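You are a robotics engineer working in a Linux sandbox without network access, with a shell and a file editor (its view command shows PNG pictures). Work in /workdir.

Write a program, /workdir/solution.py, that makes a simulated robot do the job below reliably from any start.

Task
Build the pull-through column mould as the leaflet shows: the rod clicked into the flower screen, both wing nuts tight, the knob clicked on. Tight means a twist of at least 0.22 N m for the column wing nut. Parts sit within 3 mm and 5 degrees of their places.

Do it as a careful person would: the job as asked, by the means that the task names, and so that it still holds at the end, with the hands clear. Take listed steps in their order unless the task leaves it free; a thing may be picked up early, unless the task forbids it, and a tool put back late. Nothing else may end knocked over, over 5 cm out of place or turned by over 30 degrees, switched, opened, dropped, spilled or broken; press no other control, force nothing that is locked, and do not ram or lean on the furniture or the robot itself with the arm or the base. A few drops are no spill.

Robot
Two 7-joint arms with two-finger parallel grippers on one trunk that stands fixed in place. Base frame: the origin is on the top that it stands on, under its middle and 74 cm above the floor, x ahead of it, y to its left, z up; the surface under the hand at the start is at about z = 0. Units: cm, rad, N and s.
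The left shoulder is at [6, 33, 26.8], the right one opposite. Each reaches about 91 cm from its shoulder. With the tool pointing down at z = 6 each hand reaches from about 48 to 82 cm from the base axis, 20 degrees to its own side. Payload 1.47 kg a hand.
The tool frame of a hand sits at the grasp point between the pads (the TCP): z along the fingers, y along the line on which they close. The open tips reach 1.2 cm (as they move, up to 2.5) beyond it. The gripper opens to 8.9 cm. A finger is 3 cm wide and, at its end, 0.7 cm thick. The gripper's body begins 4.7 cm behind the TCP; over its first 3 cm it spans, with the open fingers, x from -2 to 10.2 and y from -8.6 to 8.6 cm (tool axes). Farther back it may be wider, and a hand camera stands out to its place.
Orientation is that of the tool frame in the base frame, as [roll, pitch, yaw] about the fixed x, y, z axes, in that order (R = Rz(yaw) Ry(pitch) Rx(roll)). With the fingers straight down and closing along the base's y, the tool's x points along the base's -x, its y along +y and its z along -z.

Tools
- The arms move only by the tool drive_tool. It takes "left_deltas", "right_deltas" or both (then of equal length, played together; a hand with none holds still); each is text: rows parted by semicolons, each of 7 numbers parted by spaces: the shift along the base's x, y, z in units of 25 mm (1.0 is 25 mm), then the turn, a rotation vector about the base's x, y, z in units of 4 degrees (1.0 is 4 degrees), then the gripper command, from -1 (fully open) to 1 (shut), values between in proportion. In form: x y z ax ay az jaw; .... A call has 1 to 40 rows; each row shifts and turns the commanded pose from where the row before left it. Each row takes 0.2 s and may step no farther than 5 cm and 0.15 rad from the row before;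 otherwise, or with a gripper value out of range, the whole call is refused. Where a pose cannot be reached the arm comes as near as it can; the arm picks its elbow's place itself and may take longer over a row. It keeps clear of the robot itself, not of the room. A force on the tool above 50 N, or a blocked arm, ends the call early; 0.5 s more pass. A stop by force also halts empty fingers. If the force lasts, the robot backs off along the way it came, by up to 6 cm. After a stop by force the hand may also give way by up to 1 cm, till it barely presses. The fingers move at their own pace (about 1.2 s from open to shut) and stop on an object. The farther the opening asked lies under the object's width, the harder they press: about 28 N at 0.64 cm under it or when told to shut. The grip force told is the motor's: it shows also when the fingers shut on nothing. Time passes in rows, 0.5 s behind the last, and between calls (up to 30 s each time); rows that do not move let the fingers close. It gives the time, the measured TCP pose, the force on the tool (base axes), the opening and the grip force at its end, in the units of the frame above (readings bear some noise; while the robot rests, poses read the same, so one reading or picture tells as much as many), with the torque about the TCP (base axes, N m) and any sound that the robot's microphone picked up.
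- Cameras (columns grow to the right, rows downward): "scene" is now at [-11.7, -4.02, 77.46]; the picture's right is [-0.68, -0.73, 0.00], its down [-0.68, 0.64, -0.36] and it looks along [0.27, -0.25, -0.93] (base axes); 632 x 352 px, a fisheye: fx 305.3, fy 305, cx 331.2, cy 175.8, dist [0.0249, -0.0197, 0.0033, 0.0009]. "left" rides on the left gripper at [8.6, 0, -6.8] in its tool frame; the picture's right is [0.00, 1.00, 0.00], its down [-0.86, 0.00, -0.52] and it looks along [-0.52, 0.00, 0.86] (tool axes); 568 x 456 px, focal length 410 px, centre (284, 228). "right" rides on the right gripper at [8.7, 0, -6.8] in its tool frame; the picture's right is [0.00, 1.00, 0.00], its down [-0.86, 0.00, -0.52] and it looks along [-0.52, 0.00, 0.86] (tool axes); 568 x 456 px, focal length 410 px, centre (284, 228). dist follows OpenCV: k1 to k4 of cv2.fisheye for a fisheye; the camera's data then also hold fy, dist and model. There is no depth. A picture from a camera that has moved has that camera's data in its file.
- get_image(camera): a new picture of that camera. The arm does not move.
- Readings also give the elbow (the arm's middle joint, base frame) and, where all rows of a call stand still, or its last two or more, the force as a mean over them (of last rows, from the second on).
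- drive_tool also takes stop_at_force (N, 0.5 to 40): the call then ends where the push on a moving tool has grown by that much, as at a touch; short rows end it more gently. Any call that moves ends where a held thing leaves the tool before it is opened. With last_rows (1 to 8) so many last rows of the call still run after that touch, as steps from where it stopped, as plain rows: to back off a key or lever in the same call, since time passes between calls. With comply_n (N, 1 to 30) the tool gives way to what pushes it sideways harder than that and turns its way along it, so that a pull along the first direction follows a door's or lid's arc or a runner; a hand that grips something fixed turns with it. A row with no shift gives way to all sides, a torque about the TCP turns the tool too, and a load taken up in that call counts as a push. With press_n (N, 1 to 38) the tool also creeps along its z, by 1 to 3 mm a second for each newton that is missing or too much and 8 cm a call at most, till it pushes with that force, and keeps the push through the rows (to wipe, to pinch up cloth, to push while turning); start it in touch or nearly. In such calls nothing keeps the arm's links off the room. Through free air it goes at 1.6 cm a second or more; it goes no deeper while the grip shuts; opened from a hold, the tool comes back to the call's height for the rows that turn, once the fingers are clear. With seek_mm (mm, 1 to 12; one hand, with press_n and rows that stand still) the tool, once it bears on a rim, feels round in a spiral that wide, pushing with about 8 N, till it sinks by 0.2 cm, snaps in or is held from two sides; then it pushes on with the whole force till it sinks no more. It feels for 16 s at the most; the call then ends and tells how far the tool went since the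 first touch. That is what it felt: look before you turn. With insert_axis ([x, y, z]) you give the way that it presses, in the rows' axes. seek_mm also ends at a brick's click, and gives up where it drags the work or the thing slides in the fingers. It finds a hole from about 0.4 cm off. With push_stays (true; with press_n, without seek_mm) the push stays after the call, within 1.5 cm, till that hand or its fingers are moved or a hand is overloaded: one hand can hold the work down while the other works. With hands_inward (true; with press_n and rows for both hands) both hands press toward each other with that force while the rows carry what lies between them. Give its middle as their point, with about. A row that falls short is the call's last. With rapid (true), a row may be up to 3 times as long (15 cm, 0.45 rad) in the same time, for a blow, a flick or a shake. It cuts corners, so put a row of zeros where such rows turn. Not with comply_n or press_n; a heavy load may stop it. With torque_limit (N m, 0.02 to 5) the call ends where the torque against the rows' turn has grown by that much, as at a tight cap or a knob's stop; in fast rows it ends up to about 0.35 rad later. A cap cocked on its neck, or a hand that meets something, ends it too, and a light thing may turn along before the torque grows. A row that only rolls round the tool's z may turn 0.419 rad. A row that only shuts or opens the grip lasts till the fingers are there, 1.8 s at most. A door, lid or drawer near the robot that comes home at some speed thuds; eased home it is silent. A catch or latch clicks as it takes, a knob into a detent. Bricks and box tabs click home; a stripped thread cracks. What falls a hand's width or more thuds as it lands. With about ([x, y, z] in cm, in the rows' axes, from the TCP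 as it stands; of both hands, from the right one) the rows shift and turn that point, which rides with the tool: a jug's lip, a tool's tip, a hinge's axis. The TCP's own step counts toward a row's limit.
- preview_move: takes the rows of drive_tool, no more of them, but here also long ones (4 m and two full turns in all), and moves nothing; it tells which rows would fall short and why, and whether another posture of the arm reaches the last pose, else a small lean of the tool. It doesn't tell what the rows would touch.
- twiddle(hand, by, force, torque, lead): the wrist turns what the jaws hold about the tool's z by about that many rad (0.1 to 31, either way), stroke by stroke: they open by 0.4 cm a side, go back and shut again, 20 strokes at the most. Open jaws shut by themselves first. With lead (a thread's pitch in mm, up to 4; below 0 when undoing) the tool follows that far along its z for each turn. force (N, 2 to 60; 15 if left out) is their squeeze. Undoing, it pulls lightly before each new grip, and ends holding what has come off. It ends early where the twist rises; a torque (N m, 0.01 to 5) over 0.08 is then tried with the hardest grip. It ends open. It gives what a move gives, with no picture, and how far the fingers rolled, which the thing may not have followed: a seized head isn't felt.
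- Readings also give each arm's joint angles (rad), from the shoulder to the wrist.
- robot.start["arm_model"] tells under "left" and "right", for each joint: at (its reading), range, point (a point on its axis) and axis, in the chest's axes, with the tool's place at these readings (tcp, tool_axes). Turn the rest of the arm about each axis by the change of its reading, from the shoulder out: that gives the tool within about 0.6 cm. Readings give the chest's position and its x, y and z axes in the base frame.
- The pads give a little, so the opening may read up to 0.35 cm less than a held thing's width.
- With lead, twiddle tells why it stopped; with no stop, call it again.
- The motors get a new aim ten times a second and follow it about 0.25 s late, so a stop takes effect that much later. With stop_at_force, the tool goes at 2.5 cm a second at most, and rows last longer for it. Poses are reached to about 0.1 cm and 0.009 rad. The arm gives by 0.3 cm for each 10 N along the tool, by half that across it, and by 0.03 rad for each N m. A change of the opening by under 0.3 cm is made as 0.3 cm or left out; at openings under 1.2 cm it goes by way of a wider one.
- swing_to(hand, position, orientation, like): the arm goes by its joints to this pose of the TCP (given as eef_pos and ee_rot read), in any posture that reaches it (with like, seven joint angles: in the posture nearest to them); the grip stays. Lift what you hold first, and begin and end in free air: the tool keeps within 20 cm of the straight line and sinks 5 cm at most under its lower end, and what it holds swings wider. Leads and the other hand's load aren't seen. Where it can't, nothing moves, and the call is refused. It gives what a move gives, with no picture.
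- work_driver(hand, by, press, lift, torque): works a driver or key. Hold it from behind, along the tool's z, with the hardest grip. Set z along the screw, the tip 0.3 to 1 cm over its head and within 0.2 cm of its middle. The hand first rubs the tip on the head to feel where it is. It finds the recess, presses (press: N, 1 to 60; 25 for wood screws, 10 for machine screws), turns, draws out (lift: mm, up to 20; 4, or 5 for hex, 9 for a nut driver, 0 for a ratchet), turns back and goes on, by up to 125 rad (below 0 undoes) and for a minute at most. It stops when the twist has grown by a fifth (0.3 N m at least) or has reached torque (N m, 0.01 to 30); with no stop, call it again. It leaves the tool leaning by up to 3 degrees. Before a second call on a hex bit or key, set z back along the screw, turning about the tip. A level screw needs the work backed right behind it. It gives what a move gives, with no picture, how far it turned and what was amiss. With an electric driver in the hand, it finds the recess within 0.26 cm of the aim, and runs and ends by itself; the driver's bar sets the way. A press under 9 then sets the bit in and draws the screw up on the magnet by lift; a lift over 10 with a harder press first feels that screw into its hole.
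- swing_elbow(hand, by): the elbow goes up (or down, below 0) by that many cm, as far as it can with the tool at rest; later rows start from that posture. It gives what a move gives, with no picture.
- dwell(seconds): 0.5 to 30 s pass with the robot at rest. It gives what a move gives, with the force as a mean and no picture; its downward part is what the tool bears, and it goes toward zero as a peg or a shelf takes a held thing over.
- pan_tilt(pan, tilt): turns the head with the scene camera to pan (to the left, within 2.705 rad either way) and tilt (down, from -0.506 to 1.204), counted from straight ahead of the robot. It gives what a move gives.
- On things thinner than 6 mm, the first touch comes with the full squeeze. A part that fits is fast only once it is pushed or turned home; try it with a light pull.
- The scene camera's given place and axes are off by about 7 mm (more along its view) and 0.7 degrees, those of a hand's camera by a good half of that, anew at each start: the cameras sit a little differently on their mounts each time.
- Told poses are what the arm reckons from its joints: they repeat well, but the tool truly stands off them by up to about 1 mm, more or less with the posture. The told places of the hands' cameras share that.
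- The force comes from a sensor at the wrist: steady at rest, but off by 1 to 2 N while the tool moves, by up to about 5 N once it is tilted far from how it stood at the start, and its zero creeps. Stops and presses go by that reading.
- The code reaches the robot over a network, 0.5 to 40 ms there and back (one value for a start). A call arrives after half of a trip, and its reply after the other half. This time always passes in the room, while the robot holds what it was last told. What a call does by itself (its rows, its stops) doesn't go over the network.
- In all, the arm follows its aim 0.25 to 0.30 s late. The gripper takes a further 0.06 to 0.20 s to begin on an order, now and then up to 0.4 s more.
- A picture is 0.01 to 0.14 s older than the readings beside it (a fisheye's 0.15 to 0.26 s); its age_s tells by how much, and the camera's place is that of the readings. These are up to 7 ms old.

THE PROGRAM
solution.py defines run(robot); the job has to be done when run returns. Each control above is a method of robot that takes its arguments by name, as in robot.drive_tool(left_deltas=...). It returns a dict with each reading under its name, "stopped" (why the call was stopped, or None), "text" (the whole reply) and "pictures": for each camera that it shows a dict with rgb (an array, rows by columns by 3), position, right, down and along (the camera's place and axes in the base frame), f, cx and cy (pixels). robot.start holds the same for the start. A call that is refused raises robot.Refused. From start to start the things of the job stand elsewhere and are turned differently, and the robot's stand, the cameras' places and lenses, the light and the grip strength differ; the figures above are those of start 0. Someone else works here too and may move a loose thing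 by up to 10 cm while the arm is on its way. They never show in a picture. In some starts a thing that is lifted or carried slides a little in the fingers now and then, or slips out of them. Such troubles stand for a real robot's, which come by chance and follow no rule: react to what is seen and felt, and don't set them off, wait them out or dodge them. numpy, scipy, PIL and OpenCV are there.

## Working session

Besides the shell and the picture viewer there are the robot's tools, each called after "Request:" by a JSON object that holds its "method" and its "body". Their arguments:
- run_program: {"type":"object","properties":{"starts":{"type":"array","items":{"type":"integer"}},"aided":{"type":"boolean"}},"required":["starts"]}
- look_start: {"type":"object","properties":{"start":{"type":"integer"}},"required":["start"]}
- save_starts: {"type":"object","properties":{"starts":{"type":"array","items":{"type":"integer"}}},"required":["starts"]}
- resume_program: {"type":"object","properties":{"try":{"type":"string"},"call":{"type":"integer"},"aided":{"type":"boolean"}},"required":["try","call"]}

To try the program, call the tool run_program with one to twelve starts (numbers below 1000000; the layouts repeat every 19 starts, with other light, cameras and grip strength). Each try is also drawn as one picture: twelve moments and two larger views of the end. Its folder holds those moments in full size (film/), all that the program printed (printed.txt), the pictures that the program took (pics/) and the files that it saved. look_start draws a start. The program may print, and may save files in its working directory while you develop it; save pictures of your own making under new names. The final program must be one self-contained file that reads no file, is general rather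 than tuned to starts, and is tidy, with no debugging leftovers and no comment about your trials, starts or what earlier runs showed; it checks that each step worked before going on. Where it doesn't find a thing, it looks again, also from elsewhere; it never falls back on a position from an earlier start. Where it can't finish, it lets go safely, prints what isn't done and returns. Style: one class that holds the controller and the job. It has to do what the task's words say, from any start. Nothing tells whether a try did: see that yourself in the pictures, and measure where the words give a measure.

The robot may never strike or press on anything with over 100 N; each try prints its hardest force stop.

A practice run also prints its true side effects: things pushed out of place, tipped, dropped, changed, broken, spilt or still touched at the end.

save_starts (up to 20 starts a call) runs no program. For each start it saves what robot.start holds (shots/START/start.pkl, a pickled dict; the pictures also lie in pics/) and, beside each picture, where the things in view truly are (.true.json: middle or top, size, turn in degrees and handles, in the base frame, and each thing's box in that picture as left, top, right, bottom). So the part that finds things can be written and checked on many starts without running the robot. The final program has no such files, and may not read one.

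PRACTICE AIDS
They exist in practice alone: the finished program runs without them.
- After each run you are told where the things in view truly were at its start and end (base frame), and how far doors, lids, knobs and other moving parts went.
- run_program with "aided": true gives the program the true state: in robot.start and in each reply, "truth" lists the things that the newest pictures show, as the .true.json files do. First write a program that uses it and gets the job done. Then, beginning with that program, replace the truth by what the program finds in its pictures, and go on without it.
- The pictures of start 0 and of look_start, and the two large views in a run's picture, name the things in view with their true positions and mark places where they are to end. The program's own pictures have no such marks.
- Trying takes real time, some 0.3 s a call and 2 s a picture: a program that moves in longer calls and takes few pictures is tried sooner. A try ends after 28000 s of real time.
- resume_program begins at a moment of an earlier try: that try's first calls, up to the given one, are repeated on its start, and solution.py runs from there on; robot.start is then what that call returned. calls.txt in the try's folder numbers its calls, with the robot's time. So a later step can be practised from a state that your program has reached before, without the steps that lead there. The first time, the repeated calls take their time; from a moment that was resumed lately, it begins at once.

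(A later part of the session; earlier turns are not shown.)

```bash
cd /workdir; cat src/c_motion.py; cat dev/z_log.py
```

```text
class MouldBuilder:
    """Finds the parts with the hand cameras and puts them together, checking every step."""

    def __init__(self, robot):
        self.robot = robot
        self.reading = robot.start
        chest = np.array(robot.start["chest position"])
        self.shoulder = {h: chest + robot.start["arm_model"][h]["point"][0] for h in HANDS}
        self.aim = {h: self.tool(h) for h in HANDS}
        self.opening = {h: FULL_OPENING for h in HANDS}
        self.hand = HANDS[0]      # the one at work; the other is parked
        self.columns = np.array([(x, y, z, 6.3) for x, y, _ in (chest, *self.shoulder.values()) for z in range(0, 30, 4)])
        self.mount = {h: np.eye(4) for h in HANDS}    # where a camera truly sits, seen from its told pose
        self.calibrated = []
        self.wood = {}            # per hand: the tone of the table in its camera
        self.bare = np.zeros(TABLE.shape[:2], bool)
        self.off_table = ~self.bare
        self.poses = {}           # of the things on the table and in the mould
        self.fitted = []          # names of the parts in the mould
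        self.leaflets = self.clutter = np.zeros((0, 4))
        self.load = None          # what the hand holds: name, width, and pose in the tool frame
        self.sounds = ""

    # ------------------------------------------------------------------ readings

    def tool(self, hand=None):
        hand = hand or self.hand
        axes = Rotation.from_euler("xyz", self.reading[hand + "_ee_rot"]).as_matrix()
        return frame(self.reading[hand + "_eef_pos"], axes)

    def sense(self, what):
        return np.array(self.reading[f"{self.hand}_{what}"], float)

    def note(self, reading):
        self.reading = reading
        self.sounds += str(reading.get("heard", ""))

    def clicked(self):
        return "snap" in self.sounds or "click" in self.sounds

    # ------------------------------------------------------------------ moving

    def rows(self, hand, steps):
        """Rows for steps, which are poses or openings, with the aim and opening that they end on."""
        aim, opening, rows = self.aim[hand], self.opening[hand], []
        for step in steps:
            shift = turn = np.zeros(3)
            if np.ndim(step):
                shift, turn = np.round(step[:3, 3] - aim[:3, 3], 2), np.round(turn_between(aim, step), 3)
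                aim = frame(aim[:3, 3] + shift, rotation(turn) @ aim[:3, :3])
            else:
                opening = step
            numbers = [*shift / 2.5, *np.degrees(turn) / 4, 1 - 2 * opening / FULL_OPENING]
            rows.append(" ".join(f"{number:.5f}" for number in numbers))
        return {hand + "_deltas": "; ".join(rows)}, aim, opening

    def drive(self, steps, **options):
        """Takes the working hand through the steps; False where it was stopped on the way."""
        hand = self.hand
        for first in range(0, len(steps), 40):
            rows, self.aim[hand], self.opening[hand] = self.rows(hand, steps[first:first + 40])
            self.note(self.robot.drive_tool(**rows, **options))
            if self.reading["stopped"]:
                self.aim[hand] = self.tool()
            self.check_load()
            if self.reading["stopped"]:
                return False
        return True

    def check_load(self):
        if self.load and self.sense("width") < self.load.width - 0.55:
            lost, self.load = self.load, None
            self.poses[lost.name] = upright(*self.tool()[:2, 3])
            raise RuntimeError(f"the {lost.name} slipped out of the fingers")

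    def move(self, goal, step=3.0, **options):
        return self.drive(ramp(self.aim[self.hand], goal, step), **options)

    def rise(self, height, step=2.0):
        return self.move(shifted(self.aim[self.hand], z=height), step)

    def grip(self, opening):
        self.drive([opening])

    def rest(self, rows=3):
        """Stands still, which gives a steady force reading."""
        self.drive([self.aim[self.hand]] * rows)

    def miss(self, goal):
        """How far the tool, in free air, is from goal. An aim that it has not reached is given up."""
        tool = self.tool()
        miss = max(np.linalg.norm(tool[:3, 3] - goal[:3, 3]), 12 * np.linalg.norm(turn_between(tool, goal)))
        if miss > 0.5:
            self.aim[self.hand] = tool
        return miss

    def settle(self, goal, point=(0.0, 0.0, 2.0), slack=0.04):
        """Moves to goal and takes up the joints' play, till point (tool frame) is where it should be."""
        self.move(goal, 1.0)
        for _ in range(4):
            miss = carry(goal, point) - carry(self.tool(), point)
            turn = turn_between(self.tool(), goal)
            if np.linalg.norm(miss[:2]) < slack and abs(miss[2]) < 0.1 and np.linalg.norm(turn) < 0.012:
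                break
            if np.linalg.norm(turn) < 0.012:
                self.move(shifted(goal, *0.7 * miss))
            else:
                self.move(goal @ inverse(self.tool()) @ goal)
            self.aim[self.hand] = goal

    def wrist(self, hand, pose):
        """Where the wrist is with the tool at pose, and the roll that this asks of the last joint."""
        along = pose[:3, 2]
        flange = pose[:3, 3] - 24.7 * along
        forearm = unit((flange - self.shoulder[hand]) * (1, 1, 0)) - (0, 0, 1.1 * (1 + along[2]))
        outward = unit(forearm - along * (forearm @ along))
        return flange - 7.6 * outward, -bearing(outward @ pose[:3, :2])

    def within_span(self, hand, pose):
        """The pose, drawn towards the shoulder where the arm is too short for it."""
        arm = self.wrist(hand, pose)[0] - self.shoulder[hand]
        longest = np.sqrt(max(WRIST_SPAN[1] ** 2 - arm[2] ** 2, 1.0))
        return shifted(pose, *unit(arm[:2]) * min(0.0, longest - np.linalg.norm(arm[:2])))

    def bodies(self, without=()):
        """Balls for the things of the job, apart from the load."""
        balls = [np.zeros((0, 4))]
        for name, pose in self.poses.items():
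            if name not in without and not (self.load and self.load.name == name):
                body = body_balls(kind_of(name))
                balls.append(np.c_[carry(pose, body[:, :3]), body[:, 3]])
        return np.vstack(balls)

    def obstacles(self, without=()):
        """Balls for everything that the hand has to keep off."""
        return np.vstack([self.leaflets, self.clutter, self.bodies(without)])

    def strain(self, hand, pose, opening, balls):
        """How awkward a pose is for a hand; infinite where it is out of reach or in collision."""
        wrist, roll = self.wrist(hand, pose)
        span = np.linalg.norm(wrist - self.shoulder[hand])
        stretched = pose[:2, 2] @ unit(pose[:2, 3] - self.shoulder[hand][:2]) > 0.15 - 0.8 * pose[2, 2]
        if not WRIST_SPAN[0] < span < WRIST_SPAN[1] or abs(roll) > MAX_ROLL or stretched:
            return np.inf
        gap = min(clearance(pose, opening, balls), clearance(pose, opening, self.columns),
                  np.min(np.linalg.norm(balls[:, :3] - wrist, axis=1) - balls[:, 3], initial=20.0) - 6.5)
        if gap < 0.25:
            return np.inf
        return 4.0 * max(0.0, 2.0 - gap) ** 2 + (roll / 120) ** 4 + 0.5 * max(0.0, span - 58, 16 - span)

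    def arc(self, hand, start, goal, height):
        """Poses at one height from over start to over goal, round the shoulder, with the wrist in range."""
        def polar(pose):
            arm = pose[:2, 3] - self.shoulder[hand][:2]
            tilt = np.cross((0, 0, -1), pose[:3, 2])
            tilt = unit(tilt) * np.arctan2(np.linalg.norm(tilt), -pose[2, 2])
            heading = bearing(-rotation(-tilt) @ pose[:3, 0])
            roll = self.wrist(hand, pose)[1]
            heading = bearing(arm) + 180 - roll + wrap(heading - bearing(arm) - 180 + roll)
            return np.r_[np.linalg.norm(arm), bearing(arm), heading, about_z(-heading) @ tilt]

        a, b = polar(start), polar(goal)
        change = np.abs(b - a)
        count = int(max(change[0] / 3, np.radians(change[1]) * max(a[0], b[0]) / 3, change[2] / 15, *change[3:] * 6)) + 2
        poses = []
        for radius, angle, heading, *tilt in np.linspace(a, b, count):
            position = (*self.shoulder[hand][:2] + radius * about_z(angle)[:2, 0], height)
            poses.append(self.within_span(hand, frame(position, about_z(heading) @ rotation(tilt) @ TOOL_DOWN)))
        return poses

    def safe_height(self, hand, pose, points, balls):
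        """How high the tool has to be at a pose for the wrist and points (tool frame) to pass over the balls."""
        wrist = self.wrist(hand, pose)[0]
        points = np.vstack([carry(pose, points), wrist + list(product((-4, 4), (-4, 4), [-6]))])
        balls = balls[distance.cdist([pose[:2, 3]], balls[:, :2])[0] < 8 + np.linalg.norm(points[:, :2] - pose[:2, 3], axis=1).max()]
        below = distance.cdist(points[:, :2], balls[:, :2]) < balls[:, 3] + 2.5
        tops = np.where(below, balls[:, 2] + balls[:, 3], 2.0).max(1, initial=2.0)
        arm = wrist - self.shoulder[hand]
        cramped = 17.0 ** 2 - arm[:2] @ arm[:2]
        return pose[2, 3] + max(np.max(tops + 2.5 - points[:, 2]), np.sqrt(cramped) - arm[2] if cramped > 0 else -np.inf)

    def route(self, hand, start, goal, opening, load=None):
        """Corners of a way from start up, across and down to goal. A load goes no higher than it has to."""
        balls = self.obstacles([load.name] if load else [])
        level = max(start[2, 3], goal[2, 3], 23.0)
        across = self.arc(hand, start, goal, level)
        heights = np.array([self.safe_height(hand, pose, hand_points(opening), balls) for pose in across])
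        if load:
            body = body_balls(kind_of(load.name))
            points = np.vstack([corners_of(kind_of(load.name), load.pose), carry(load.pose, body[:, :3])])
            balls = np.vstack([balls, (*self.poses["base"][:2, 3], POST_TOP - 5.0, 5.0)])
            level = [self.safe_height(hand, pose, points, balls) for pose in across]
        heights = ndimage.maximum_filter1d(np.maximum(heights, level).clip(max=45.0), 3)
        heights[[0, -1]] = np.maximum(heights[[0, -1]], (start[2, 3], goal[2, 3]))
        heights = np.minimum(np.maximum.accumulate(heights), np.maximum.accumulate(heights[::-1])[::-1])
        corners = [shifted(pose, z=height - pose[2, 3]) for pose, height in zip([start, *across[1:-1], goal], heights)]
        return [self.within_span(hand, pose) for a, b in zip([start] + corners, corners + [goal])
                for pose in ramp(a, b, 6.0, 0.3)] + [goal]

    def lift_elbow(self):
        """Swings the elbow back up where it has drifted to one side."""
        shoulder = self.shoulder[self.hand]
        sideways = about_z(bearing(self.wrist(self.hand, self.tool())[0] - shoulder))[:, 1]
        if abs((self.sense("elbow") - shoulder) @ sideways) > 12.0:
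            self.note(self.robot.swing_elbow(hand=self.hand, by=30.0))
            self.check_load()

    def travel(self, goal, slack=0.5):
        """Takes the working hand to goal over everything that stands on the table, with the elbow kept up."""
        corners = self.route(self.hand, self.aim[self.hand], goal, float(self.sense("width")), self.load)
        while corners:
            leg, corners = [self.aim[self.hand]] + corners[:10], corners[10:]
            steps = [pose for a, b in zip(leg, leg[1:]) if not np.allclose(a, b)
                     for pose in ramp(a, b, 3.0 if self.load else 4.0, 0.14)]
            free = self.drive(steps)
            miss, sag = self.miss(leg[-1]), leg[-1][2, 3] - self.tool()[2, 3]
            if not free or sag > 3.0 or miss > slack + 3.0 * bool(corners):
                raise RuntimeError(f"the {self.hand} hand did not get to {np.round(goal[:3, 3], 1)}")
            self.lift_elbow()

    def in_reach(self, corners):
        """Asks the robot whether the working hand can follow these poses."""
        stride = -(-len(corners) // 39)
        rows = self.rows(self.hand, corners[:-1:stride] + corners[-1:])[0]
        return "fall short" not in self.robot.preview_move(**rows)["text"]

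    def climb(self, height=HIGH_UP):
        """Lifts the hand straight up; False where it does not get there."""
        start = self.aim[self.hand]
        if start[2, 3] < height:
            steps = [self.within_span(self.hand, pose) for pose in ramp(start, shifted(start, z=height - start[2, 3]))]
            self.drive(steps)
            self.miss(steps[-1])
            self.lift_elbow()
        return self.tool()[2, 3] > height - 4.0

    def swing(self, goal, radius):
        """Swings the working arm, high up and in short arcs, to a bearing from its shoulder."""
        hand = self.hand
        if not (self.climb() or self.climb()):
            raise RuntimeError(f"the {hand} hand cannot be lifted clear")
        start = bearing(self.tool()[:3, 3] - self.shoulder[hand])
        for angle in np.linspace(start, goal, int(abs(goal - start) / 70) + 2)[1:]:
            position = (*self.shoulder[hand][:2] + radius * about_z(angle)[:2, 0], HIGH_UP)
            orientation = Rotation.from_matrix(tool_axes(angle + 180)).as_euler("xyz")
            first_joint = np.radians(angle) * self.robot.start["arm_model"][hand]["axis"][0][2]
            self.note(self.robot.swing_to(hand=hand, position=list(map(float, position)), orientation=orientation.tolist(),
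                                          like=[float(first_joint), 0.0, 0.0, 1.7, 0.0, 1.5, 0.0]))
            self.aim[hand] = self.tool()

    def nearest_hand(self, place):
        return min(HANDS, key=lambda hand: np.linalg.norm(place[:2] - self.shoulder[hand][:2]) + 15.0 * (hand != self.hand))

    def use(self, hand):
        """Makes hand the working one, with its upper arm untwisted, and parks the other."""
        if hand != self.hand:
            self.swing(PARK_BEARING[self.hand], 52.0)
            self.hand = hand
            self.swing(READY_BEARING[hand], 38.0)
        elif abs(self.sense("joint angles")[2]) > 1.0:
            self.swing(READY_BEARING[hand], 38.0)
        if "base" in self.poses and hand not in self.calibrated:
            self.calibrate()


import pickle, time, traceback
class Logged(MouldBuilder):
    log=[]; steps=[]
    def note(self,r):
        super().note(r); h=self.hand
        self.steps.append(dict(t=r['time'],hand=h,tool=self.tool(),aim=self.aim[h],load=self.load and self.load.name,w=r[h+'_width'],g=r[h+'_gripper_force'],F=r[h+'_force'],T=r[h+'_ft_torque'],q=r[h+'_joint angles'],truth=r.get('truth'),heard=r.get('heard'),stopped=r['stopped'],call=self.robot.calls))
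        if r.get('heard') and 'snap' not in r['heard']: print('HEARD',r['heard'],r['time'])
    def trace(self,*a):
        self.steps[-1].setdefault('trace',[]).append(a)
    def look(self):
        v=super().look()
        self.log.append(dict(hand=self.hand,tool=self.tool(),w=float(self.sense('width')),truth=self.robot.last.get('truth'),t=self.reading['time'],load=self.load and (self.load.name,self.load.pose.copy()),poses=dict(self.poses),step=len(self.steps)-1,call=self.robot.calls))
        return v
    def fit(self,name):
        self.states.append((self.robot.calls,name,pickle.dumps({k:v for k,v in vars(self).items() if k not in('robot','reading','states')})))
        super().fit(name)
class Counted:
    def __init__(s,r): s.r=r; s.calls=0; s.start=r.start; s.Refused=r.Refused
    def __getattr__(s,n):
        def f(**k):
            s.calls+=1; s.last=getattr(s.r,n)(**k); return s.last
        return f
def run(robot):
    m=Logged(Counted(robot)); m.states=[]; t=time.time()
    try: m.build()
    except Exception as e: print(traceback.format_exc()[-400:])
    pickle.dump((m.log,m.steps,m.mount,m.wood,m.states),open('log.pkl','wb')); print('done',len(m.fitted),round(time.time()-t))
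```

```bash
cd /workdir; cat src/d_vision.py
```

```text
    # ------------------------------------------------------------------ seeing

    def look(self):
        """A view from the working hand's camera, taken at rest."""
        self.rest(1)
        picture = self.robot.get_image(camera=self.hand)["pictures"][self.hand]
        view = make_view(picture, self.mount[self.hand], self.tool(), float(self.sense("width")))
        if self.hand in self.wood:
            balance(view, self.wood[self.hand])
        return view

    def look_down(self, place):
        """A view of the table from high above a place, or from as near to there as the arm gets."""
        shoulder = self.shoulder[self.hand][:2]
        arm = place - shoulder
        position = (*shoulder + unit(arm) * max(np.linalg.norm(arm), 24.0), 42.5)
        self.travel(self.within_span(self.hand, frame(position, tool_axes(bearing(arm) + 180, -22))), slack=np.inf)
        if not self.load and self.opening[self.hand] < FULL_OPENING:
            self.grip(FULL_OPENING)
        return self.look()

    def circle(self, place):
        """Close views of a place from four sides."""
        hand, views = self.hand, []
        self.grip(FULL_OPENING)
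        arm = place - self.shoulder[hand][:2]
        place = self.shoulder[hand][:2] + unit(arm) * max(np.linalg.norm(arm), 20.0)
        for roll, height in ((-135, 24), (-45, 31), (45, 24), (135, 31)):
            pose = frame((*place, height), tool_axes(bearing(arm) + 180 + roll))
            while clearance(self.within_span(hand, pose), FULL_OPENING, self.obstacles()) < 2.5:
                pose = shifted(pose, z=1.0)
            self.travel(self.within_span(hand, pose), slack=np.inf)
            views.append(self.look())
        return views

    def fit_mount(self, views, base):
        """Fits the camera's true place on the hand, and the base, to views of the base from all sides."""
        mount, covers, marks = self.mount[self.hand], self.others("base"), []
        for view in views:
            seen = best_fit([view], "base", base, [(2, 2, 0, 0, 0, 5)], (0.5, 0.5, 0.5, 1, 1, 1), covers)[0]
            points, across, offsets, clarity = edge_offsets(view, "base", seen, view.covers + covers)
            marks.append((view, carry(inverse(seen), points), project(view, points) + offsets * across, across,
                          clarity * (np.abs(offsets) < 1.5)))
        total, spread = np.zeros(12), np.array([0.4] * 6 + [2, 2, 0, 0, 0, 5])
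        for scale in (32, 16, 8, 4, 3, 3, 3, 3):
            rows = []
            for view, local, pixels, across, clarity in marks:
                points = carry(base, local)
                moves = np.c_[-pixel_rates(view, points, view.told @ mount), pixel_rates(view, points, base),
                              pixels - project(view, points)]
                rows.append(np.c_[(moves / across[:, None]).real / scale, clarity * scale ** 2])
            rows = np.vstack(rows)
            change = solve(rows[:, :12], rows[:, 12], rows[:, 13], spread, total)
            mount[:], base, total = mount @ nudge(change[:6]), base @ nudge(change[6:]), total + change
        return base

    def calibrate(self):
        """Circles over the base to learn how the working hand's camera sits on its mount."""
        hand, views = self.hand, self.circle(self.poses["base"][:2, 3])
        self.wood.setdefault(hand, wood_tone(views))
        for done in range(6):
            self.put("base", self.fit_mount(views, self.poses["base"]))
            share = refine(views, "base", self.poses["base"], np.zeros(6), self.others("base"))[1]
            self.trace("calibrate", "base", share, self.poses["base"])
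            if done and share > 0.5:
                self.calibrated.append(hand)
                return
        self.mount[hand][:] = np.eye(4)
        raise RuntimeError(f"the {hand} camera does not make out the base")

    def chart(self, views):
        """Maps the bare table, and gives the wide areas where there is none: the floor and the standing leaflets."""
        self.bare |= table_map(views, [view.bare for view in views], 0.0) > 0
        wide = wide_areas(~self.bare, 57)
        self.off_table = wide | (np.abs(TABLE[..., 0] - 27.5) > 30) | footprint(np.vstack([self.columns, self.leaflets]))
        return wide

    def find(self, name, views, tilts=(0,)):
        """Looks for a thing all over the table that the views show; False where it is not there."""
        kind = kind_of(name)
        bodies = self.bodies([name, "rod"] + ["base"] * any(tilts))
        taken = self.off_table | footprint(bodies[bodies[:, 2] < 4.0])
        play = np.array((1, 1, 0, 0, 0, 0)) * (0.5 if self.hand in self.calibrated else 1.5)
        found = []
        for tilt in tilts:
            reach = np.array((3.0 if kind == "bar" else 1.5, 1.5, 0, 0, 0, 10 if tilt else LOOKS[kind].turn))
            reach[:2] *= 0.5 if kind == "nut" else 1.0
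            for guess in candidates(views, kind, tilt, taken, 8):
                showing = [view for view in views if shows(view, project(view, middle_of(kind, guess)))]
                if showing:
                    pivot = level_pivot(kind, guess)
                    pose = best_fit(showing, kind, guess, [reach], np.minimum(reach, 5) / 3, pivot=pivot)[0]
                    fits = [(view, *best_fit([view], kind, pose, [play], play, pivot=pivot)) for view in showing]
                    found.append((np.mean([share * colour_contrast(view, kind, fit) for view, fit, share in fits]), pose))
        score, pose = max(found, key=lambda option: option[0], default=(0.0, None))
        self.trace("find", name, score, pose)
        if score > LOOKS[kind].afar:
            self.put(name, pose)
        return score > LOOKS[kind].afar

    def discount(self, views, name):
        """Counts as bare what the views show of the known things, so that only the one that is sought stands out."""
        for view in views:
            for thing in self.others(name):
                view.bare |= morph(silhouette(view, [thing]), cv2.MORPH_DILATE, 3) & coloured(view, thing[0])
            view.bare = morph(view.bare, cv2.MORPH_CLOSE, 1)
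            view.bare |= wide_areas(~view.bare, 71) & coloured(view, "paper")
        return views

    def examine(self, name, views):
        """Circles over a part to see how it lies, for it may have tipped over; False where it is something else."""
        kind = kind_of(name)
        place = middle_of(kind, self.poses[name])
        self.use(self.nearest_hand(place))
        views = views + self.discount(self.circle(place[:2]), name)
        pose, share = free_fit(views, kind, self.poses[name], self.others(name))
        if kind == "rod" and warmth(views, carry(pose, (0, 0, 1))) < warmth(views, carry(pose, (0, 0, 16))):
            pose = turned_over(kind, pose)    # its foot is of brass
        if kind in ("tube", "bar") and pose[2, 2] + 0.2 * pose[:3, 2] @ unit(COMMON_GROUND - place) < 0:
            pose = turned_over(kind, pose)    # either way up will do
        self.poses[name] = settled(kind, pose)
        self.trace("examine", name, share, self.poses[name])
        return share > LOOKS[kind].close

    def seen_at(self, name, pose, views):
        """Whether a part stands in a pose, give or take the play that it has there; where it does, that is noted."""
        kind = kind_of(name)
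        play = np.array({"rod": (0.1, 0.1, 0, 4, 4, 0), "nut": (0.3, 0.3, 0.6, 0, 0, 90)}.get(kind, (0.3, 0.3, 0, 0, 0, 0)))
        fit, share = best_fit(views, kind, pose, [0.3 * play, play], np.minimum(play, 9) / 3, self.others(name))
        self.trace("check", name, share, fit)
        there = share > 0.33 and apart(fit, pose) < 0.4
        if kind in ("plug", "screen"):    # their seats have much the same outlines as they have
            there &= max(colour_contrast(view, kind, fit) for view in views) > 0.2
        if there:
            self.poses[name] = fit if kind == "nut" or tilt_of(fit) > 1.2 else pose
        return there

    def rod_in_rest(self, views):
        return self.seen_at("rod", shifted(self.poses["rest"], z=ROD_IN_REST), views)

    def on_seat(self, name, views):
        """Whether a part is seen on its seat in the mould."""
        like = self.poses.get("base" if name == "bar" else name, np.eye(4))
        there = self.seen_at(name, upright(*self.seat(name)[:3, 3], bearing(like[:3, 0])), views)
        self.fitted = [other for other in self.fitted if other != name] + [name] * int(there)
        return there

    def search(self, name):
        """Finds a thing from above: round where it was last, then all over the table from new places."""
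        fallen = PARTS[kind_of(name)].fallen if name in STEPS else ()
        last = self.poses.get(name, upright(*COMMON_GROUND))
        for place in [last[:2, 3], *np.add(SURVEY, (3, -4))]:
            if self.calibrated and not self.load:
                self.use(self.nearest_hand(place))
            across = about_z(bearing(place - self.shoulder[self.hand][:2]))[:2, 1]
            views = [self.look_down(place + 7.0 * side * across) for side in (-1, 1)]
            self.chart(views)
            if fallen and apart(last, self.seat(name)) < 5.0 and self.on_seat(name, views):
                return
            if name == "rod" and any(self.check("rest", view) for view in views) and self.rod_in_rest(views):
                return
            if self.find(name, self.discount(views, name), (0, *fallen)):
                if not fallen or self.examine(name, views):
                    return
                self.poses[name] = last
        raise RuntimeError(f"the {name} is nowhere to be seen")

    def survey(self):
        """Looks the table over for the parts, and for whatever else the hands have to keep off."""
        views = [self.look_down(np.array(place)) for place in SURVEY]
        self.wood[self.hand] = wood_tone(views)
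        for view in views:
            balance(view, self.wood[self.hand])
        self.leaflets = leaflet_balls(self.chart(views))
        if not self.find("base", views):
            self.search("base")
        self.calibrate()
        self.bare[:] = False
        self.leaflets = leaflet_balls(self.chart(views))
        for name in ("plug", "screen", "knob", "bar", "rest", "tube", "first nut", "second nut"):
            if not self.find(name, views):
                self.search(name)
        self.poses["rod"] = shifted(self.poses["rest"], z=ROD_IN_REST)
        strange = [~view.bare & ~morph(silhouette(view, self.others()), cv2.MORPH_DILATE, 6) for view in views]
        cells = (table_map(views, strange, 1.5) > 0.6) & ~morph(self.off_table, cv2.MORPH_DILATE, 2.0 / CELL)
        cells = morph(morph(cells, cv2.MORPH_OPEN, 1), cv2.MORPH_DILATE, 2)
        self.clutter = np.reshape([(x, y, 1.5, 0.9) for x, y, _ in TABLE[::4, ::4][cells[::4, ::4]]], (-1, 4))

    def others(self, name=None):
        """Kind and pose of every known thing but one."""
        poses = {**self.poses, **({self.load.name: self.tool() @ self.load.pose} if self.load else {})}
        return [(kind_of(other), pose) for other, pose in poses.items() if other != name]

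    def put(self, name, pose):
        """Notes where a thing is; what stands on it goes along."""
        if name in self.poses:
            if pose[:2, 0] @ self.poses[name][:2, 0] < 0 and pose[2, 2] > 0.999:
                pose = spun(pose, 180)
            in_rest = name == "rest" and "rod" in self.poses and apart(self.poses["rod"], self.poses["rest"]) < 0.5
            for rider in self.fitted if name == "base" else ["rod"] * int(in_rest):
                self.poses[rider] = pose @ inverse(self.poses[name]) @ self.poses[rider]
        self.poses[name] = pose

    def check(self, name, view):
        """Measures a thing afresh close to its known pose; False where it is not there."""
        kind, askew = kind_of(name), tilt_of(self.poses[name]) > 0.1
        wide = np.array((1.0, 1.0, 0, 0, 0, 5 if askew else LOOKS[kind].turn / 2))
        pose, share = best_fit([view], kind, self.poses[name], [0.35 * wide, wide], np.minimum(wide, 9) / 3,
                               self.others(name), level_pivot(kind, self.poses[name]))
        self.trace("check", name, share, pose)
        there = share > LOOKS[kind].close * (0.6 if askew else 1.0)
        if there:
            self.put(name, pose)
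        return there

    def locate(self, name):
        """Measures a thing where it stood, else searches for it; False where the hand had to leave for that."""
        view = self.look()
        if name != "rod" or apart(self.poses["rod"], self.poses["rest"]) > 0.5:
            missing = None if self.check(name, view) else name
        elif self.check("rest", view):
            missing = None if self.rod_in_rest([view]) else "rod"
        else:
            missing = "rest"
        if missing:
            self.search(missing)
        return not missing

    def locate_load(self):
        """Measures how the load sits in the fingers, where it may have slid or turned; gives the view."""
        view = self.look()
        kind, pose = kind_of(self.load.name), self.tool() @ self.load.pose
        pinch = carry(self.tool(), (0, 0, tip_reach(self.load.width) - 0.8))
        pivot = inverse(pose) @ frame(pinch, about_z(heading_of(self.tool())))
        play, turn = float(kind != "rod"), 20.0 * (kind == "nut")
        reaches = [(0, 0, 0.4, 0, 3 * play, turn), (0, 0, 1.2, 0, 8 * play, turn), (0, 0, 3.0, 0, 3 * play, 0)]
        spread = (0.08 * play, 0.05, 0.3, 0.5, 1.5 * play, LOOKS[kind].turn / 20)
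        pose, share = best_fit([view], kind, pose, reaches, spread, pivot=pivot)
        self.trace("held", self.load.name, share, pose)
        if share > 0.7 * LOOKS[kind].close:
            self.load.pose = inverse(self.tool()) @ pose
        return view
```

```bash
cd /workdir; cat src/b_sight.py; cat dev/traces.py dev/steps.py dev/v1.py dev/ed.py
```

```text
def camera_pose(picture):
    axes = Rotation.from_matrix(np.c_[picture["right"], picture["down"], picture["along"]]).as_matrix()
    return frame(picture["position"], axes)


def nudge(change):
    """The pose that six numbers stand for: a shift, then a rotation vector in degrees."""
    return frame(change[:3], rotation(np.radians(change[3:])))


def picture_features(rgb):
    """Tones (log brightness, warmth and magenta) and edges (the squared slope, as a complex number)."""
    soft = cv2.GaussianBlur(rgb.astype(np.float32), (0, 0), 0.8)
    mixer = np.float32([(1 / 3, 1 / 3, 1 / 3), (1, 0, -1), (0.5, -1, 0.5)]).T
    mixed = soft @ mixer
    level = cv2.GaussianBlur(mixed[..., 0], (0, 0), 6.0) + 20.0
    slope = (cv2.Sobel(mixed, -1, 1, 0) + 1j * cv2.Sobel(mixed, -1, 0, 1)) / (8 * level[..., None])
    return np.log(soft + 8.0) @ mixer, (slope ** 2).sum(-1)


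def project(view, points):
    """Where points (base frame) show in a view, as column + row * 1j."""
    x, y, z = np.moveaxis(carry(inverse(view.told @ view.mount), points), -1, 0)
    return view.centre + view.focal * (x + 1j * y) / np.maximum(z, 1e-3)


def inside(view, pixels, margin=2):
    rows, columns = view.edges.shape
    return (np.minimum(pixels.real, columns - 1 - pixels.real) > margin) & (np.minimum(pixels.imag, rows - 1 - pixels.imag) > margin)


def lookup(image, pixels):
    rows = np.clip(pixels.imag + 0.5, 0, image.shape[0] - 1).astype(int)
    return image[rows, np.clip(pixels.real + 0.5, 0, image.shape[1] - 1).astype(int)]


def shows(view, pixels):
    """Which pixels lie in a view and clear of the fingers."""
    return inside(view, pixels) & ~lookup(view.blind, pixels)


def hidden(points, eye, covers):
    """Which points the covers (pairs of kind and pose) hide from the eye."""
    result = np.zeros(len(points), bool)
    for kind, pose in covers:
        local = carry(inverse(pose), points)
        sight = carry(inverse(pose), eye) - local
        for walls in SHAPES[kind].walls:
            rate = sight @ walls[:, :3].T + 1e-9
            crossing = -(local @ walls[:, :3].T + walls[:, 3] + 0.02) / rate
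            result |= np.where(rate < 0, crossing, 0).max(1, initial=0) < np.where(rate > 0, crossing, 1).min(1, initial=1)
    return result


def outline(view, kind, pose, covers=()):
    """The edge points of a thing that show in a view, with their pixels and the direction across each edge."""
    model, eye = SHAPES[kind], (view.told @ view.mount)[:3, 3]
    facing = np.einsum("nfi,ni->nf", model.normals, carry(inverse(pose), eye) - model.points) > 0
    shown = (facing[:, 0] != facing[:, 1]) | (model.sharp & (facing[:, 0] | model.clear))
    points = carry(pose, model.points[shown])
    pixels = project(view, points)
    along = project(view, points + 0.01 * model.tangents[shown] @ pose[:3, :3].T) - pixels
    shown = inside(view, pixels) & ~hidden(points, eye, [(kind, pose), *covers])
    return points[shown], pixels[shown], 1j * np.exp(1j * np.angle(along[shown]))


def pixel_rates(view, points, pivot):
    """How the pixels of points move with each of the six numbers of a nudge about the pivot."""
    local = carry(inverse(pivot), points)
    return 100 * np.stack([project(view, carry(pivot @ nudge(0.01 * e), local)) - project(view, points) for e in np.eye(6)], 1)


def edge_directions(view, blur):
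    """The edges of a view with the strong ones cut down to size one, spread over blur pixels."""
    even = view.edges / (np.abs(view.edges) + FAINT_EDGE ** 2)
    return cv2.GaussianBlur(even.real, (0, 0), blur) + 1j * cv2.GaussianBlur(even.imag, (0, 0), blur)


def match(views, kind, pose, reach, covers=(), pivot=np.eye(4)):
    """Tries nudges of a pose, up to reach either way, and gives the pose whose edges show best."""
    reach = np.array(reach, float)
    count = (25, 25, 13, 7, 5, 3)[np.count_nonzero(reach) - 1]
    for _ in range(5):
        tries = np.array(list(product(*[np.linspace(-r, r, count) if r else [0.0] for r in reach])))
        scores, finest = -1e-3 * np.abs(tries).sum(1), np.inf
        for view in views:
            points, pixels, across = outline(view, kind, pose, [*view.covers, *covers])
            if len(points) > 5:
                few = slice(None, None, len(points) // 200 + 1)
                rates = pixel_rates(view, points[few], pose @ pivot)
                step = np.max(np.abs(rates).mean(0) * reach) * 2 / (count - 1)
                seen = lookup(edge_directions(view, max(0.7, 0.4 * step)), pixels[few] + tries @ rates.T)
                scores += (seen / across[few] ** 2).real.mean(1) * len(points)
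                finest = min(finest, step)
        pose = pose @ pivot @ nudge(tries[scores.argmax()]) @ inverse(pivot)
        reach *= min(0.6, 4 / (count - 1))
        if finest < 2.0:
            break
    return pose


def edge_offsets(view, kind, pose, covers):
    """For each edge point of a thing: the direction across, how far the picture's edge lies off, how clear it is."""
    points, pixels, across = outline(view, kind, pose, covers)
    steps = np.linspace(-3.5, 3.5, 15)
    line = pixels[:, None] + steps * across[:, None]
    seen = ndimage.map_coordinates(view.edges, [line.imag, line.real], order=1) / across[:, None] ** 2
    strength = np.sqrt(np.maximum(seen.real - np.abs(seen.imag), 0))
    before, at, after = strength[:, :-2], strength[:, 1:-1], strength[:, 2:]
    peaks = (at >= before) & (at > after)
    offsets = steps[1:-1] + peaks * 0.25 * (before - after) / (before - 2 * at + after - 1e-9)
    clarity = peaks * at ** 2 / (at ** 2 + FAINT_EDGE ** 2)
    best = np.arange(len(points)), (clarity * np.exp(-(offsets / 3) ** 2)).argmax(1)
    return points, across, offsets[best], clarity[best]


def solve(rates, offsets, clarity, spread, so_far=0.0):
    """The change that best explains the offsets, with outliers discounted and the whole change held to its spread."""
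    change, rates = np.zeros(len(spread)), rates * spread
    for tolerance in (2.0, 1.5, 1.0, 0.7, 0.7):
        weights = 0.1 * clarity / (1 + ((offsets - rates @ change) / tolerance) ** 2) ** 2
        change = np.linalg.solve(rates.T * weights @ rates + np.eye(len(spread)),
                                 rates.T @ (weights * offsets) - so_far / np.maximum(spread, 1e-9))
    return change * spread


def refine(views, kind, pose, spread, covers=(), pivot=np.eye(4)):
    """Fits a pose to the edges close by; also gives the share of the thing's edges that were found."""
    total = np.zeros(6)
    for _ in range(4):
        rows = []
        for view in views:
            points, across, offsets, clarity = edge_offsets(view, kind, pose, [*view.covers, *covers])
            rows.append(np.c_[(pixel_rates(view, points, pose @ pivot) / across[:, None]).real, offsets, clarity])
        rows = np.vstack(rows)
        change = solve(rows[:, :6], rows[:, 6], rows[:, 7], np.array(spread, float), total)
        pose, total = pose @ pivot @ nudge(change) @ inverse(pivot), total + change
    return pose, np.sum(rows[:, 7] * (np.abs(rows[:, 6]) < 1.5)) / (len(rows) + 10)


def best_fit(views, kind, guess, reaches, spread, covers=(), pivot=np.eye(4)):
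    """The pose and edge share from the best of several searches; a later, wider one has to do clearly better."""
    best = None
    for reach in reaches:
        fit = refine(views, kind, match(views, kind, guess, reach, covers, pivot), spread, covers, pivot)
        if best is None or fit[1] > best[1] + 0.05:
            best = fit
    return best


def silhouette(view, things):
    """The pixels that things (pairs of kind and pose) take up in a view."""
    mask = np.zeros(view.edges.shape, np.uint8)
    for kind, pose in things:
        for body in SHAPES[kind].bodies:
            pixels = project(view, carry(pose, body))
            cv2.fillConvexPoly(mask, cv2.convexHull(np.c_[pixels.real, pixels.imag].clip(-2e4, 2e4).round().astype(np.int32)), 1)
    return mask > 0


def morph(mask, operation, radius):
    disc = cv2.getStructuringElement(cv2.MORPH_ELLIPSE, (2 * int(radius) + 1,) * 2)
    return cv2.morphologyEx(np.uint8(mask), operation, disc) > 0


def wide_areas(mask, size):
    return cv2.morphologyEx(np.uint8(mask), cv2.MORPH_OPEN, np.ones((size, size))) > 0


def make_view(picture, mount, tool, opening):
    """A hand camera's picture made ready for measuring; mount leads from its told pose to its true one."""
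    tones, edges = picture_features(picture["rgb"])
    fingers = [("finger", tool @ frame((0, side * opening / 2, tip_reach(opening)), about_z(90 - 90 * side)))
               for side in (1, -1)]
    view = SimpleNamespace(told=camera_pose(picture), mount=mount, focal=picture["f"], tones=tones, edges=edges,
                           centre=complex(picture["cx"] - 0.5, picture["cy"] - 0.5), covers=fingers)
    view.blind = morph(silhouette(view, fingers), cv2.MORPH_DILATE, 4)
    return view


def wood_tone(views):
    """The tone of the table, which fills most of what the views show of the work area."""
    tones = []
    for view in views:
        pixels = project(view, TABLE[70:200:4, 90:390:4])
        tones.append(lookup(view.tones, pixels)[shows(view, pixels)])
    return np.median(np.vstack(tones), 0)


def balance(view, wood):
    """Counts a view's tones from that of the wood, and marks the pixels of the bare table."""
    view.tones = view.tones - wood
    wooden = morph((np.abs(view.tones) < (0.7, 0.15, 0.1)).all(-1), cv2.MORPH_OPEN, 5)
    patches = cv2.connectedComponents(np.uint8(wooden))[1]
    view.bare = wooden & (np.bincount(patches.ravel()) > 8000)[patches]


def coloured(view, kind):
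    """The pixels that have the colour of a kind of thing."""
    return ((view.tones > LOOKS[kind].low) & (view.tones < LOOKS[kind].high)).all(-1) & ~view.bare


def colour_contrast(view, kind, pose):
    """How much more of a thing than of its surroundings has its colour."""
    body = silhouette(view, [(kind, pose)])
    rim = (cv2.dilate(np.uint8(body), np.ones((21, 21))) > 0) & ~body
    colour = coloured(view, kind)
    return sum(sign * colour[area & ~view.blind].sum() / ((area & ~view.blind).sum() + 20)
               for sign, area in ((1, body), (-1, rim)))


def table_map(views, masks, height):
    """For each cell of the table, the share of the views that see it in which its pixel is in the mask."""
    votes, seen = 0.0, 1e-6
    for view, mask in zip(views, masks):
        pixels = project(view, TABLE + (0, 0, height))
        shown = shows(view, pixels)
        votes, seen = votes + (shown & lookup(mask, pixels)), seen + shown
    return np.float32(votes / seen)


def footprint(balls):
    """The cells of the table that lie under balls."""
    cells = np.zeros(TABLE.shape[:2], np.uint8)
    for row, column, _, radius in np.round((balls - (*TABLE[0, 0], -0.5)) / CELL).astype(int).tolist():
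        cv2.circle(cells, (column, row), radius, 1, -1)
    return cells > 0


def leaflet_balls(wide):
    """Balls for the leaflets, which stand like tents wherever a wide area ends the bare table ahead."""
    ahead = cv2.erode(np.uint8(wide), np.ones((1, 9))) * (TABLE[..., 0] > 35)
    balls = []
    for column in range(0, TABLE.shape[1], 6):
        if ahead[:, column].any() and np.mean(wide[56:164, column]) < 0.5:
            x, y, _ = TABLE[ahead[:, column].argmax() - 2, column]
            balls += [(x + LEAFLET_FOOT + side * max(0.0, LEAFLET_FOOT * (1 - z / LEAFLET_TOP) - 2.15), y, z, 2.2)
                      for z in range(0, 25, 3) for side in (-1, 1)]
    return np.reshape(balls, (-1, 4))


def candidates(views, kind, tilt, taken, count):
    """Poses at which a patch on the table has the colour and the size of a kind of thing so tilted, best first."""
    level = middle_of(kind, resting(kind, about_x(tilt)))[2] if tilt else LOOKS[kind].level
    share = table_map(views, [coloured(view, kind) for view in views], level)
    yaws = range(0, 180, 5 if kind == "rod" else 10) if LOOKS[kind].turn or tilt else (0,)
    attitudes, fits = [about_z(yaw) @ about_x(tilt) for yaw in yaws], []
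    for axes in attitudes:
        patch = np.zeros((95, 95), np.uint8)
        for body in SHAPES[kind].bodies:
            corners = carry(resting(kind, axes), body)[:, 1::-1] / CELL + 47
            cv2.fillConvexPoly(patch, cv2.convexHull(corners.round().astype(np.int32)), 1)
        rim = cv2.dilate(patch, np.ones((11, 11))) - cv2.dilate(patch, np.ones((3, 3)))
        fits.append(cv2.filter2D(share, -1, patch / patch.sum() - rim / rim.sum()))
    best, poses = np.max(fits, 0) * ~taken, []
    while len(poses) < count and best.max() > 0.15:
        cell = np.unravel_index(best.argmax(), best.shape)
        poses.append(resting(kind, attitudes[np.argmax([fit[cell] for fit in fits])], TABLE[cell]))
        best *= np.linalg.norm(TABLE - TABLE[cell], axis=-1) > 3.0
    return poses


def cover_colour(views, gains, kind, pose):
    """Moves a thing freely till its silhouettes take in the most of the gains, which are one image for each view."""
    pivot = level_pivot(kind, pose)

    def moved(change):
        return pose @ pivot @ nudge(change * (1, 1, 1, 20, 20, 20)) @ inverse(pivot)

    def loss(change):
        return -sum(gain[silhouette(view, [(kind, moved(change))])].sum() for view, gain in zip(views, gains))

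    found = optimize.minimize(loss, np.zeros(6), method="Nelder-Mead", bounds=[(-4, 4)] * 6,
                              options={"initial_simplex": np.eye(7, 6, -1), "maxfev": 200})
    return moved(found.x), -found.fun


def free_fit(views, kind, pose, covers):
    """Fits a part in any attitude near a pose, first to its colour and then to as many edges as it can explain."""
    gains = [np.where(coloured(view, kind), 1.0, -0.5) * ~view.blind for view in views]
    guesses = [resting(kind, about_z(bearing(pose[:3, 0]) + turn) @ about_x(tilt), middle_of(kind, pose))
               for tilt in (0, *PARTS[kind].fallen) for turn in range(0, 360 if tilt else 180, 45 if kind == "knob" else 90)]
    rough = [cover_colour(views, gains, kind, guess) for guess in guesses]
    enough = 0.7 * max(gain for _, gain in rough)
    swing = 30 / max(3.0, np.ptp(corners_of(kind, np.eye(4)), axis=0).max())
    fits = []
    for guess in [pose] + [guess for guess, gain in rough if gain > enough]:
        fit, share = best_fit(views, kind, guess, [(0.2, 0.2, 0.4, swing, swing, swing)], (0.3, 0.3, 0.5, 5, 5, 5),
                              covers, level_pivot(kind, guess))
        edges = sum(len(outline(view, kind, fit, view.covers + covers)[0]) for view in views)
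        fits.append(((share - 0.25) * edges, fit, share))
    return max(fits, key=lambda fit: fit[0])[1:]


def warmth(views, point):
    pixels = [project(view, point) for view in views]
    return sum(lookup(view.tones, pixel)[1] for view, pixel in zip(views, pixels) if shows(view, pixel))

import pickle,numpy as np,sys,glob
sys.path.insert(0,'/workdir')
for pat in sys.argv[1:]:
  for r in sorted(glob.glob(f'/workdir/runs/{pat}*')):
    try: steps=pickle.load(open(f'{r}/log.pkl','rb'))[1]
    except Exception: continue
    out=[]
    for s in steps:
        for t in s.get('trace',[]):
            k=t[0]
            if k=='grip': out.append(f"\n  {t[1]} {s['hand'][0]}{tuple(map(float,t[2]))}{'R' if t[3] else ''} t{s['t']:.0f}")
            elif k=='check': out.append(f"{t[1][:2]}{t[2]*100:.0f}")
            elif k=='held': out.append(f"h{t[2]*100:.0f}")
            elif k=='gap': out.append(f"gap{t[2]:.2f}")
            elif k=='tight': out.append(f"tight{t[1]:.0f}/{t[2]:.2f}")
            elif k=='strokes': out.append(f"str{t[1]}")
            elif k=='push': out.append(f"push{s['F'][2]:.0f}")
            elif k=='seat': out.append(f"[{t[2]} {t[1][:2]}{t[3]*100:.0f}/{t[4]:.1f}]")
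            elif k=='examine': out.append(f"X{t[2]*100:.0f}/{np.degrees(np.arccos(min(1,t[3][2,2]))):.0f}")
            elif k=='find': out.append(f"F{t[1][:2]}{t[2]*100:.0f}")
    print(r.split('/')[-1],*[o.replace('.0,',',').replace('.0)',')').replace(', ',',') for o in out])
import pickle,numpy as np,sys
sys.path.insert(0,'/workdir')
from scipy.spatial.transform import Rotation
np.set_printoptions(precision=2,suppress=True)
log,steps=pickle.load(open(f'/workdir/runs/{sys.argv[1]}/log.pkl','rb'))[:2]
t0,t1=map(float,sys.argv[2:4]); key=sys.argv[4] if len(sys.argv)>4 else '##'
for s in steps:
    if t0<=s['t']<=t1:
        T=s['tool']; hd=np.degrees(np.arctan2(-T[1,0],-T[0,0])); ln=np.degrees(np.arcsin(-T[2,0]))
        print(s['t'],s['hand'][0],T[:3,3],f'h{hd:.0f} l{ln:.0f}',s['w'],s['F'],(s['stopped'] or '')[11:60],s.get('trace',''),[(o['centre'],o['yaw'],o['tilt']) for o in s.get('truth') or [] if key in o['name']])
import sys; sys.path.insert(0,'/workdir/dev')
from data import *
from solution import *
from vis import save
def truths(ls,kind):
    T={tuple(o['centre']):o for l in ls for o in l['truth'] if o['name']==TRUE[kind]}
    h={'base':17,'rest':3.5}.get(kind) or PARTS[kind].height
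    return [upright(*o['centre'][:2],o['foot_top_z'][0] if o['tilt']<1 else o['centre'][2]-h/2,o['yaw']) for o in T.values()]
def truth(l,kind,near=None):
    return min(truths([l],kind),key=lambda p:np.linalg.norm((p-(l['tool'] if near is None else near))[:3,3]),default=None)
def mk(l,mount,wood=None):
    p=load(l['file']); v=make_view(p,mount,l['tool'],l['w']); v.rgb=p['rgb']
    if wood is not None: balance(v,wood)
    return v
def draw(view,items,half=None,size=450,gain=1.25,text=''):
    pts=[outline(view,k,p,c)[1] for k,p,c in items]; a=pts[0] if len(pts[0]) else np.array([284+228j])
    u,v=(a.real.min()+a.real.max())/2,(a.imag.min()+a.imag.max())/2; half=half or max(np.ptp(a.real),np.ptp(a.imag))*.58+4; k=size/2/half
    im=cv2.warpAffine(np.clip(view.rgb[...,::-1]*gain,0,255).astype(np.uint8),np.array([[-k,0,size/2+u*k],[0,-k,size/2+v*k]]),(size,size),flags=cv2.INTER_CUBIC)
    for a,col in zip(pts,[(0,255,255),(255,255,0),(255,0,255)]*9):
        for z in a: cv2.circle(im,(int((size/2-(z.real-u)*k)*16),int((size/2-(z.imag-v)*k)*16)),12,col,-1,cv2.LINE_AA,4)
    cv2.putText(im,text,(3,14),0,.45,(0,255,0),1,cv2.LINE_AA)
    return im
def cals():
    c=pickle.load(open('/tmp/cal0.pkl','rb')); c.update(pickle.load(open('/tmp/cal1.pkl','rb'))); return c
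def new_log(run):
    log,steps,mount,wood,states=pickle.load(open(f'/workdir/runs/{run}/log.pkl','rb'))
    fs=sorted((f for f in glob.glob(f'/workdir/runs/{run}/pics/*.png') if '/000_' not in f),key=lambda f:int(f.split('/')[-1].split('_')[0]))
    assert len(fs)==len(log),(len(fs),len(log))
    for l,f in zip(log,fs): l['file']=f
    return log,steps,mount,wood,states
def drops():
    for r in sorted(glob.glob('/workdir/runs/023*')):
        r=r.split('/')[-1]; log,steps,mount,wood,states=new_log(r)
        for name in dict.fromkeys(l['drop'] for l in log if 'drop' in l):
            L=[l for l in log if l.get('drop')==name]; k=kind_of(name)
            c=[o for l in L[2:] for o in l['truth'] if o['name']==TRUE[k]]
            if not c: continue
            o=min(c,key=lambda o:np.linalg.norm(o['centre'][:2]-L[2]['tool'][:2,3]))
            if o['centre'][2]>0: yield SimpleNamespace(run=r,name=name,kind=k,L=L,o=o,state=pickle.loads(states[-1][2]),views=lambda L=L,mount=mount,wood=wood:[mk(l,mount['right'],wood['right']) for l in L])
def crop(v,p,half,size=230,text='',items=()):
    z=project(v,np.array(p)); k=size/2/half; u,w=z.real,z.imag
    im=cv2.warpAffine(np.clip(v.rgb[...,::-1]*1.2,0,255).astype(np.uint8),np.array([[-k,0,size/2+u*k],[0,-k,size/2+w*k]]),(size,size),flags=cv2.INTER_CUBIC)
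    for kind,pose in items:
        for z in outline(v,kind,pose,v.covers)[1]: cv2.circle(im,(int((size/2-(z.real-u)*k)*16),int((size/2-(z.imag-w)*k)*16)),6,(0,255,255),-1,cv2.LINE_AA,4)
    cv2.putText(im,text,(3,12),0,.4,(255,255,0),1,cv2.LINE_AA); return im
A='/workdir/src/a_head.py'; S='/workdir/src/b_sight.py'; H='/workdir/src/b_shapes.py'; V='/workdir/src/d_vision.py'; C='/workdir/src/c_motion.py'; J='/workdir/src/e_job.py'
def sub(f,a,b,n=1):
    s=open(f).read(); assert s.count(a)>=1,(f,a)
    if n==1: assert s.count(a)==1,('many',f,a)
    open(f,'w').write(s.replace(a,b))
def between(f,a,b,new):
    s=open(f).read(); i=s.index(a); j=s.index(b,i+1) if b else len(s); open(f,'w').write(s[:i]+new+s[j:])
```

```bash
cd /workdir/dev; cat ../runs/028_start9/printed.txt; python3 traces.py 028_start9 | cut -c1-200 | head -150
```

```text
Trying again: the tube does not go down onto its seat.
Trying again: the tube slipped out of the fingers.
Trying again: the tube does not go down onto its seat.
Stopped: the tube does not go down onto its seat. Not done: tube, bar, first nut, second nut, knob.
done 3 1935
028_start9 Fba69 Fpl74 Fsc68 Fkn56 Fba62 Fre50 Ftu45 Ffi33 Fse24 
  plug r(0,0) t62 pl77 pl80 h56 h60 ba72 h70 ba70 gap-0.06 push10 pl67 
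  screen r(0,0) t110 sc85 sc84 h80 h60 ba84 h63 ba83 gap-0.02 sc76 
  rod r(0,0) t153 re75 ro83 re75 ro85 h78 h69 ba84 h65 ba83 gap2.03 gap2.03 h71 ba80 gap2.08 gap2.08 h67 ba84 gap2.18 gap2.18 h60 ba78 gap1.30 gap1.32 h65 ba81 gap1.24 gap1.18 h62 ba79 gap1.80 gap1.53
  tube r(25,0) t316 tu31 tu28 h39 h38 ba30 h41 ba50 gap2.01 gap1.99 h40 ba52 gap2.04 gap2.02 h36 ba52 gap2.07 gap1.99 h34 ba52 gap2.04 gap2.02 h37 ba54 gap2.08 gap2.05 h34 ba52 gap2.02 gap1.99 h34 ba5
  tube l(-25,0) t583 tu61 tu49 h55 Ftu46 X55/0 
  tube l(-25,0) t638 tu63 tu51 h54 h55 ba57 h61 ba57 gap2.10 gap2.09 h61 ba60 gap2.09 gap2.10 h65 ba61 gap2.11 gap2.11 h62 ba59 gap2.08 gap2.09 h65 ba60 gap2.09 gap2.09 h64 ba57 gap2.08 gap2.08 h59 ba
  tube l(-25,0) t910 tu63 tu48 h40 h57 ba55 h61 ba58 gap2.07 gap2.05 h64 ba62 gap2.09 gap2.09 h65 ba63 gap2.09 gap2.07 h64 ba58 gap2.11 gap2.11 h63 ba61 gap2.08 gap2.09 h63 ba58 gap2.11 gap2.10 h64 ba
```

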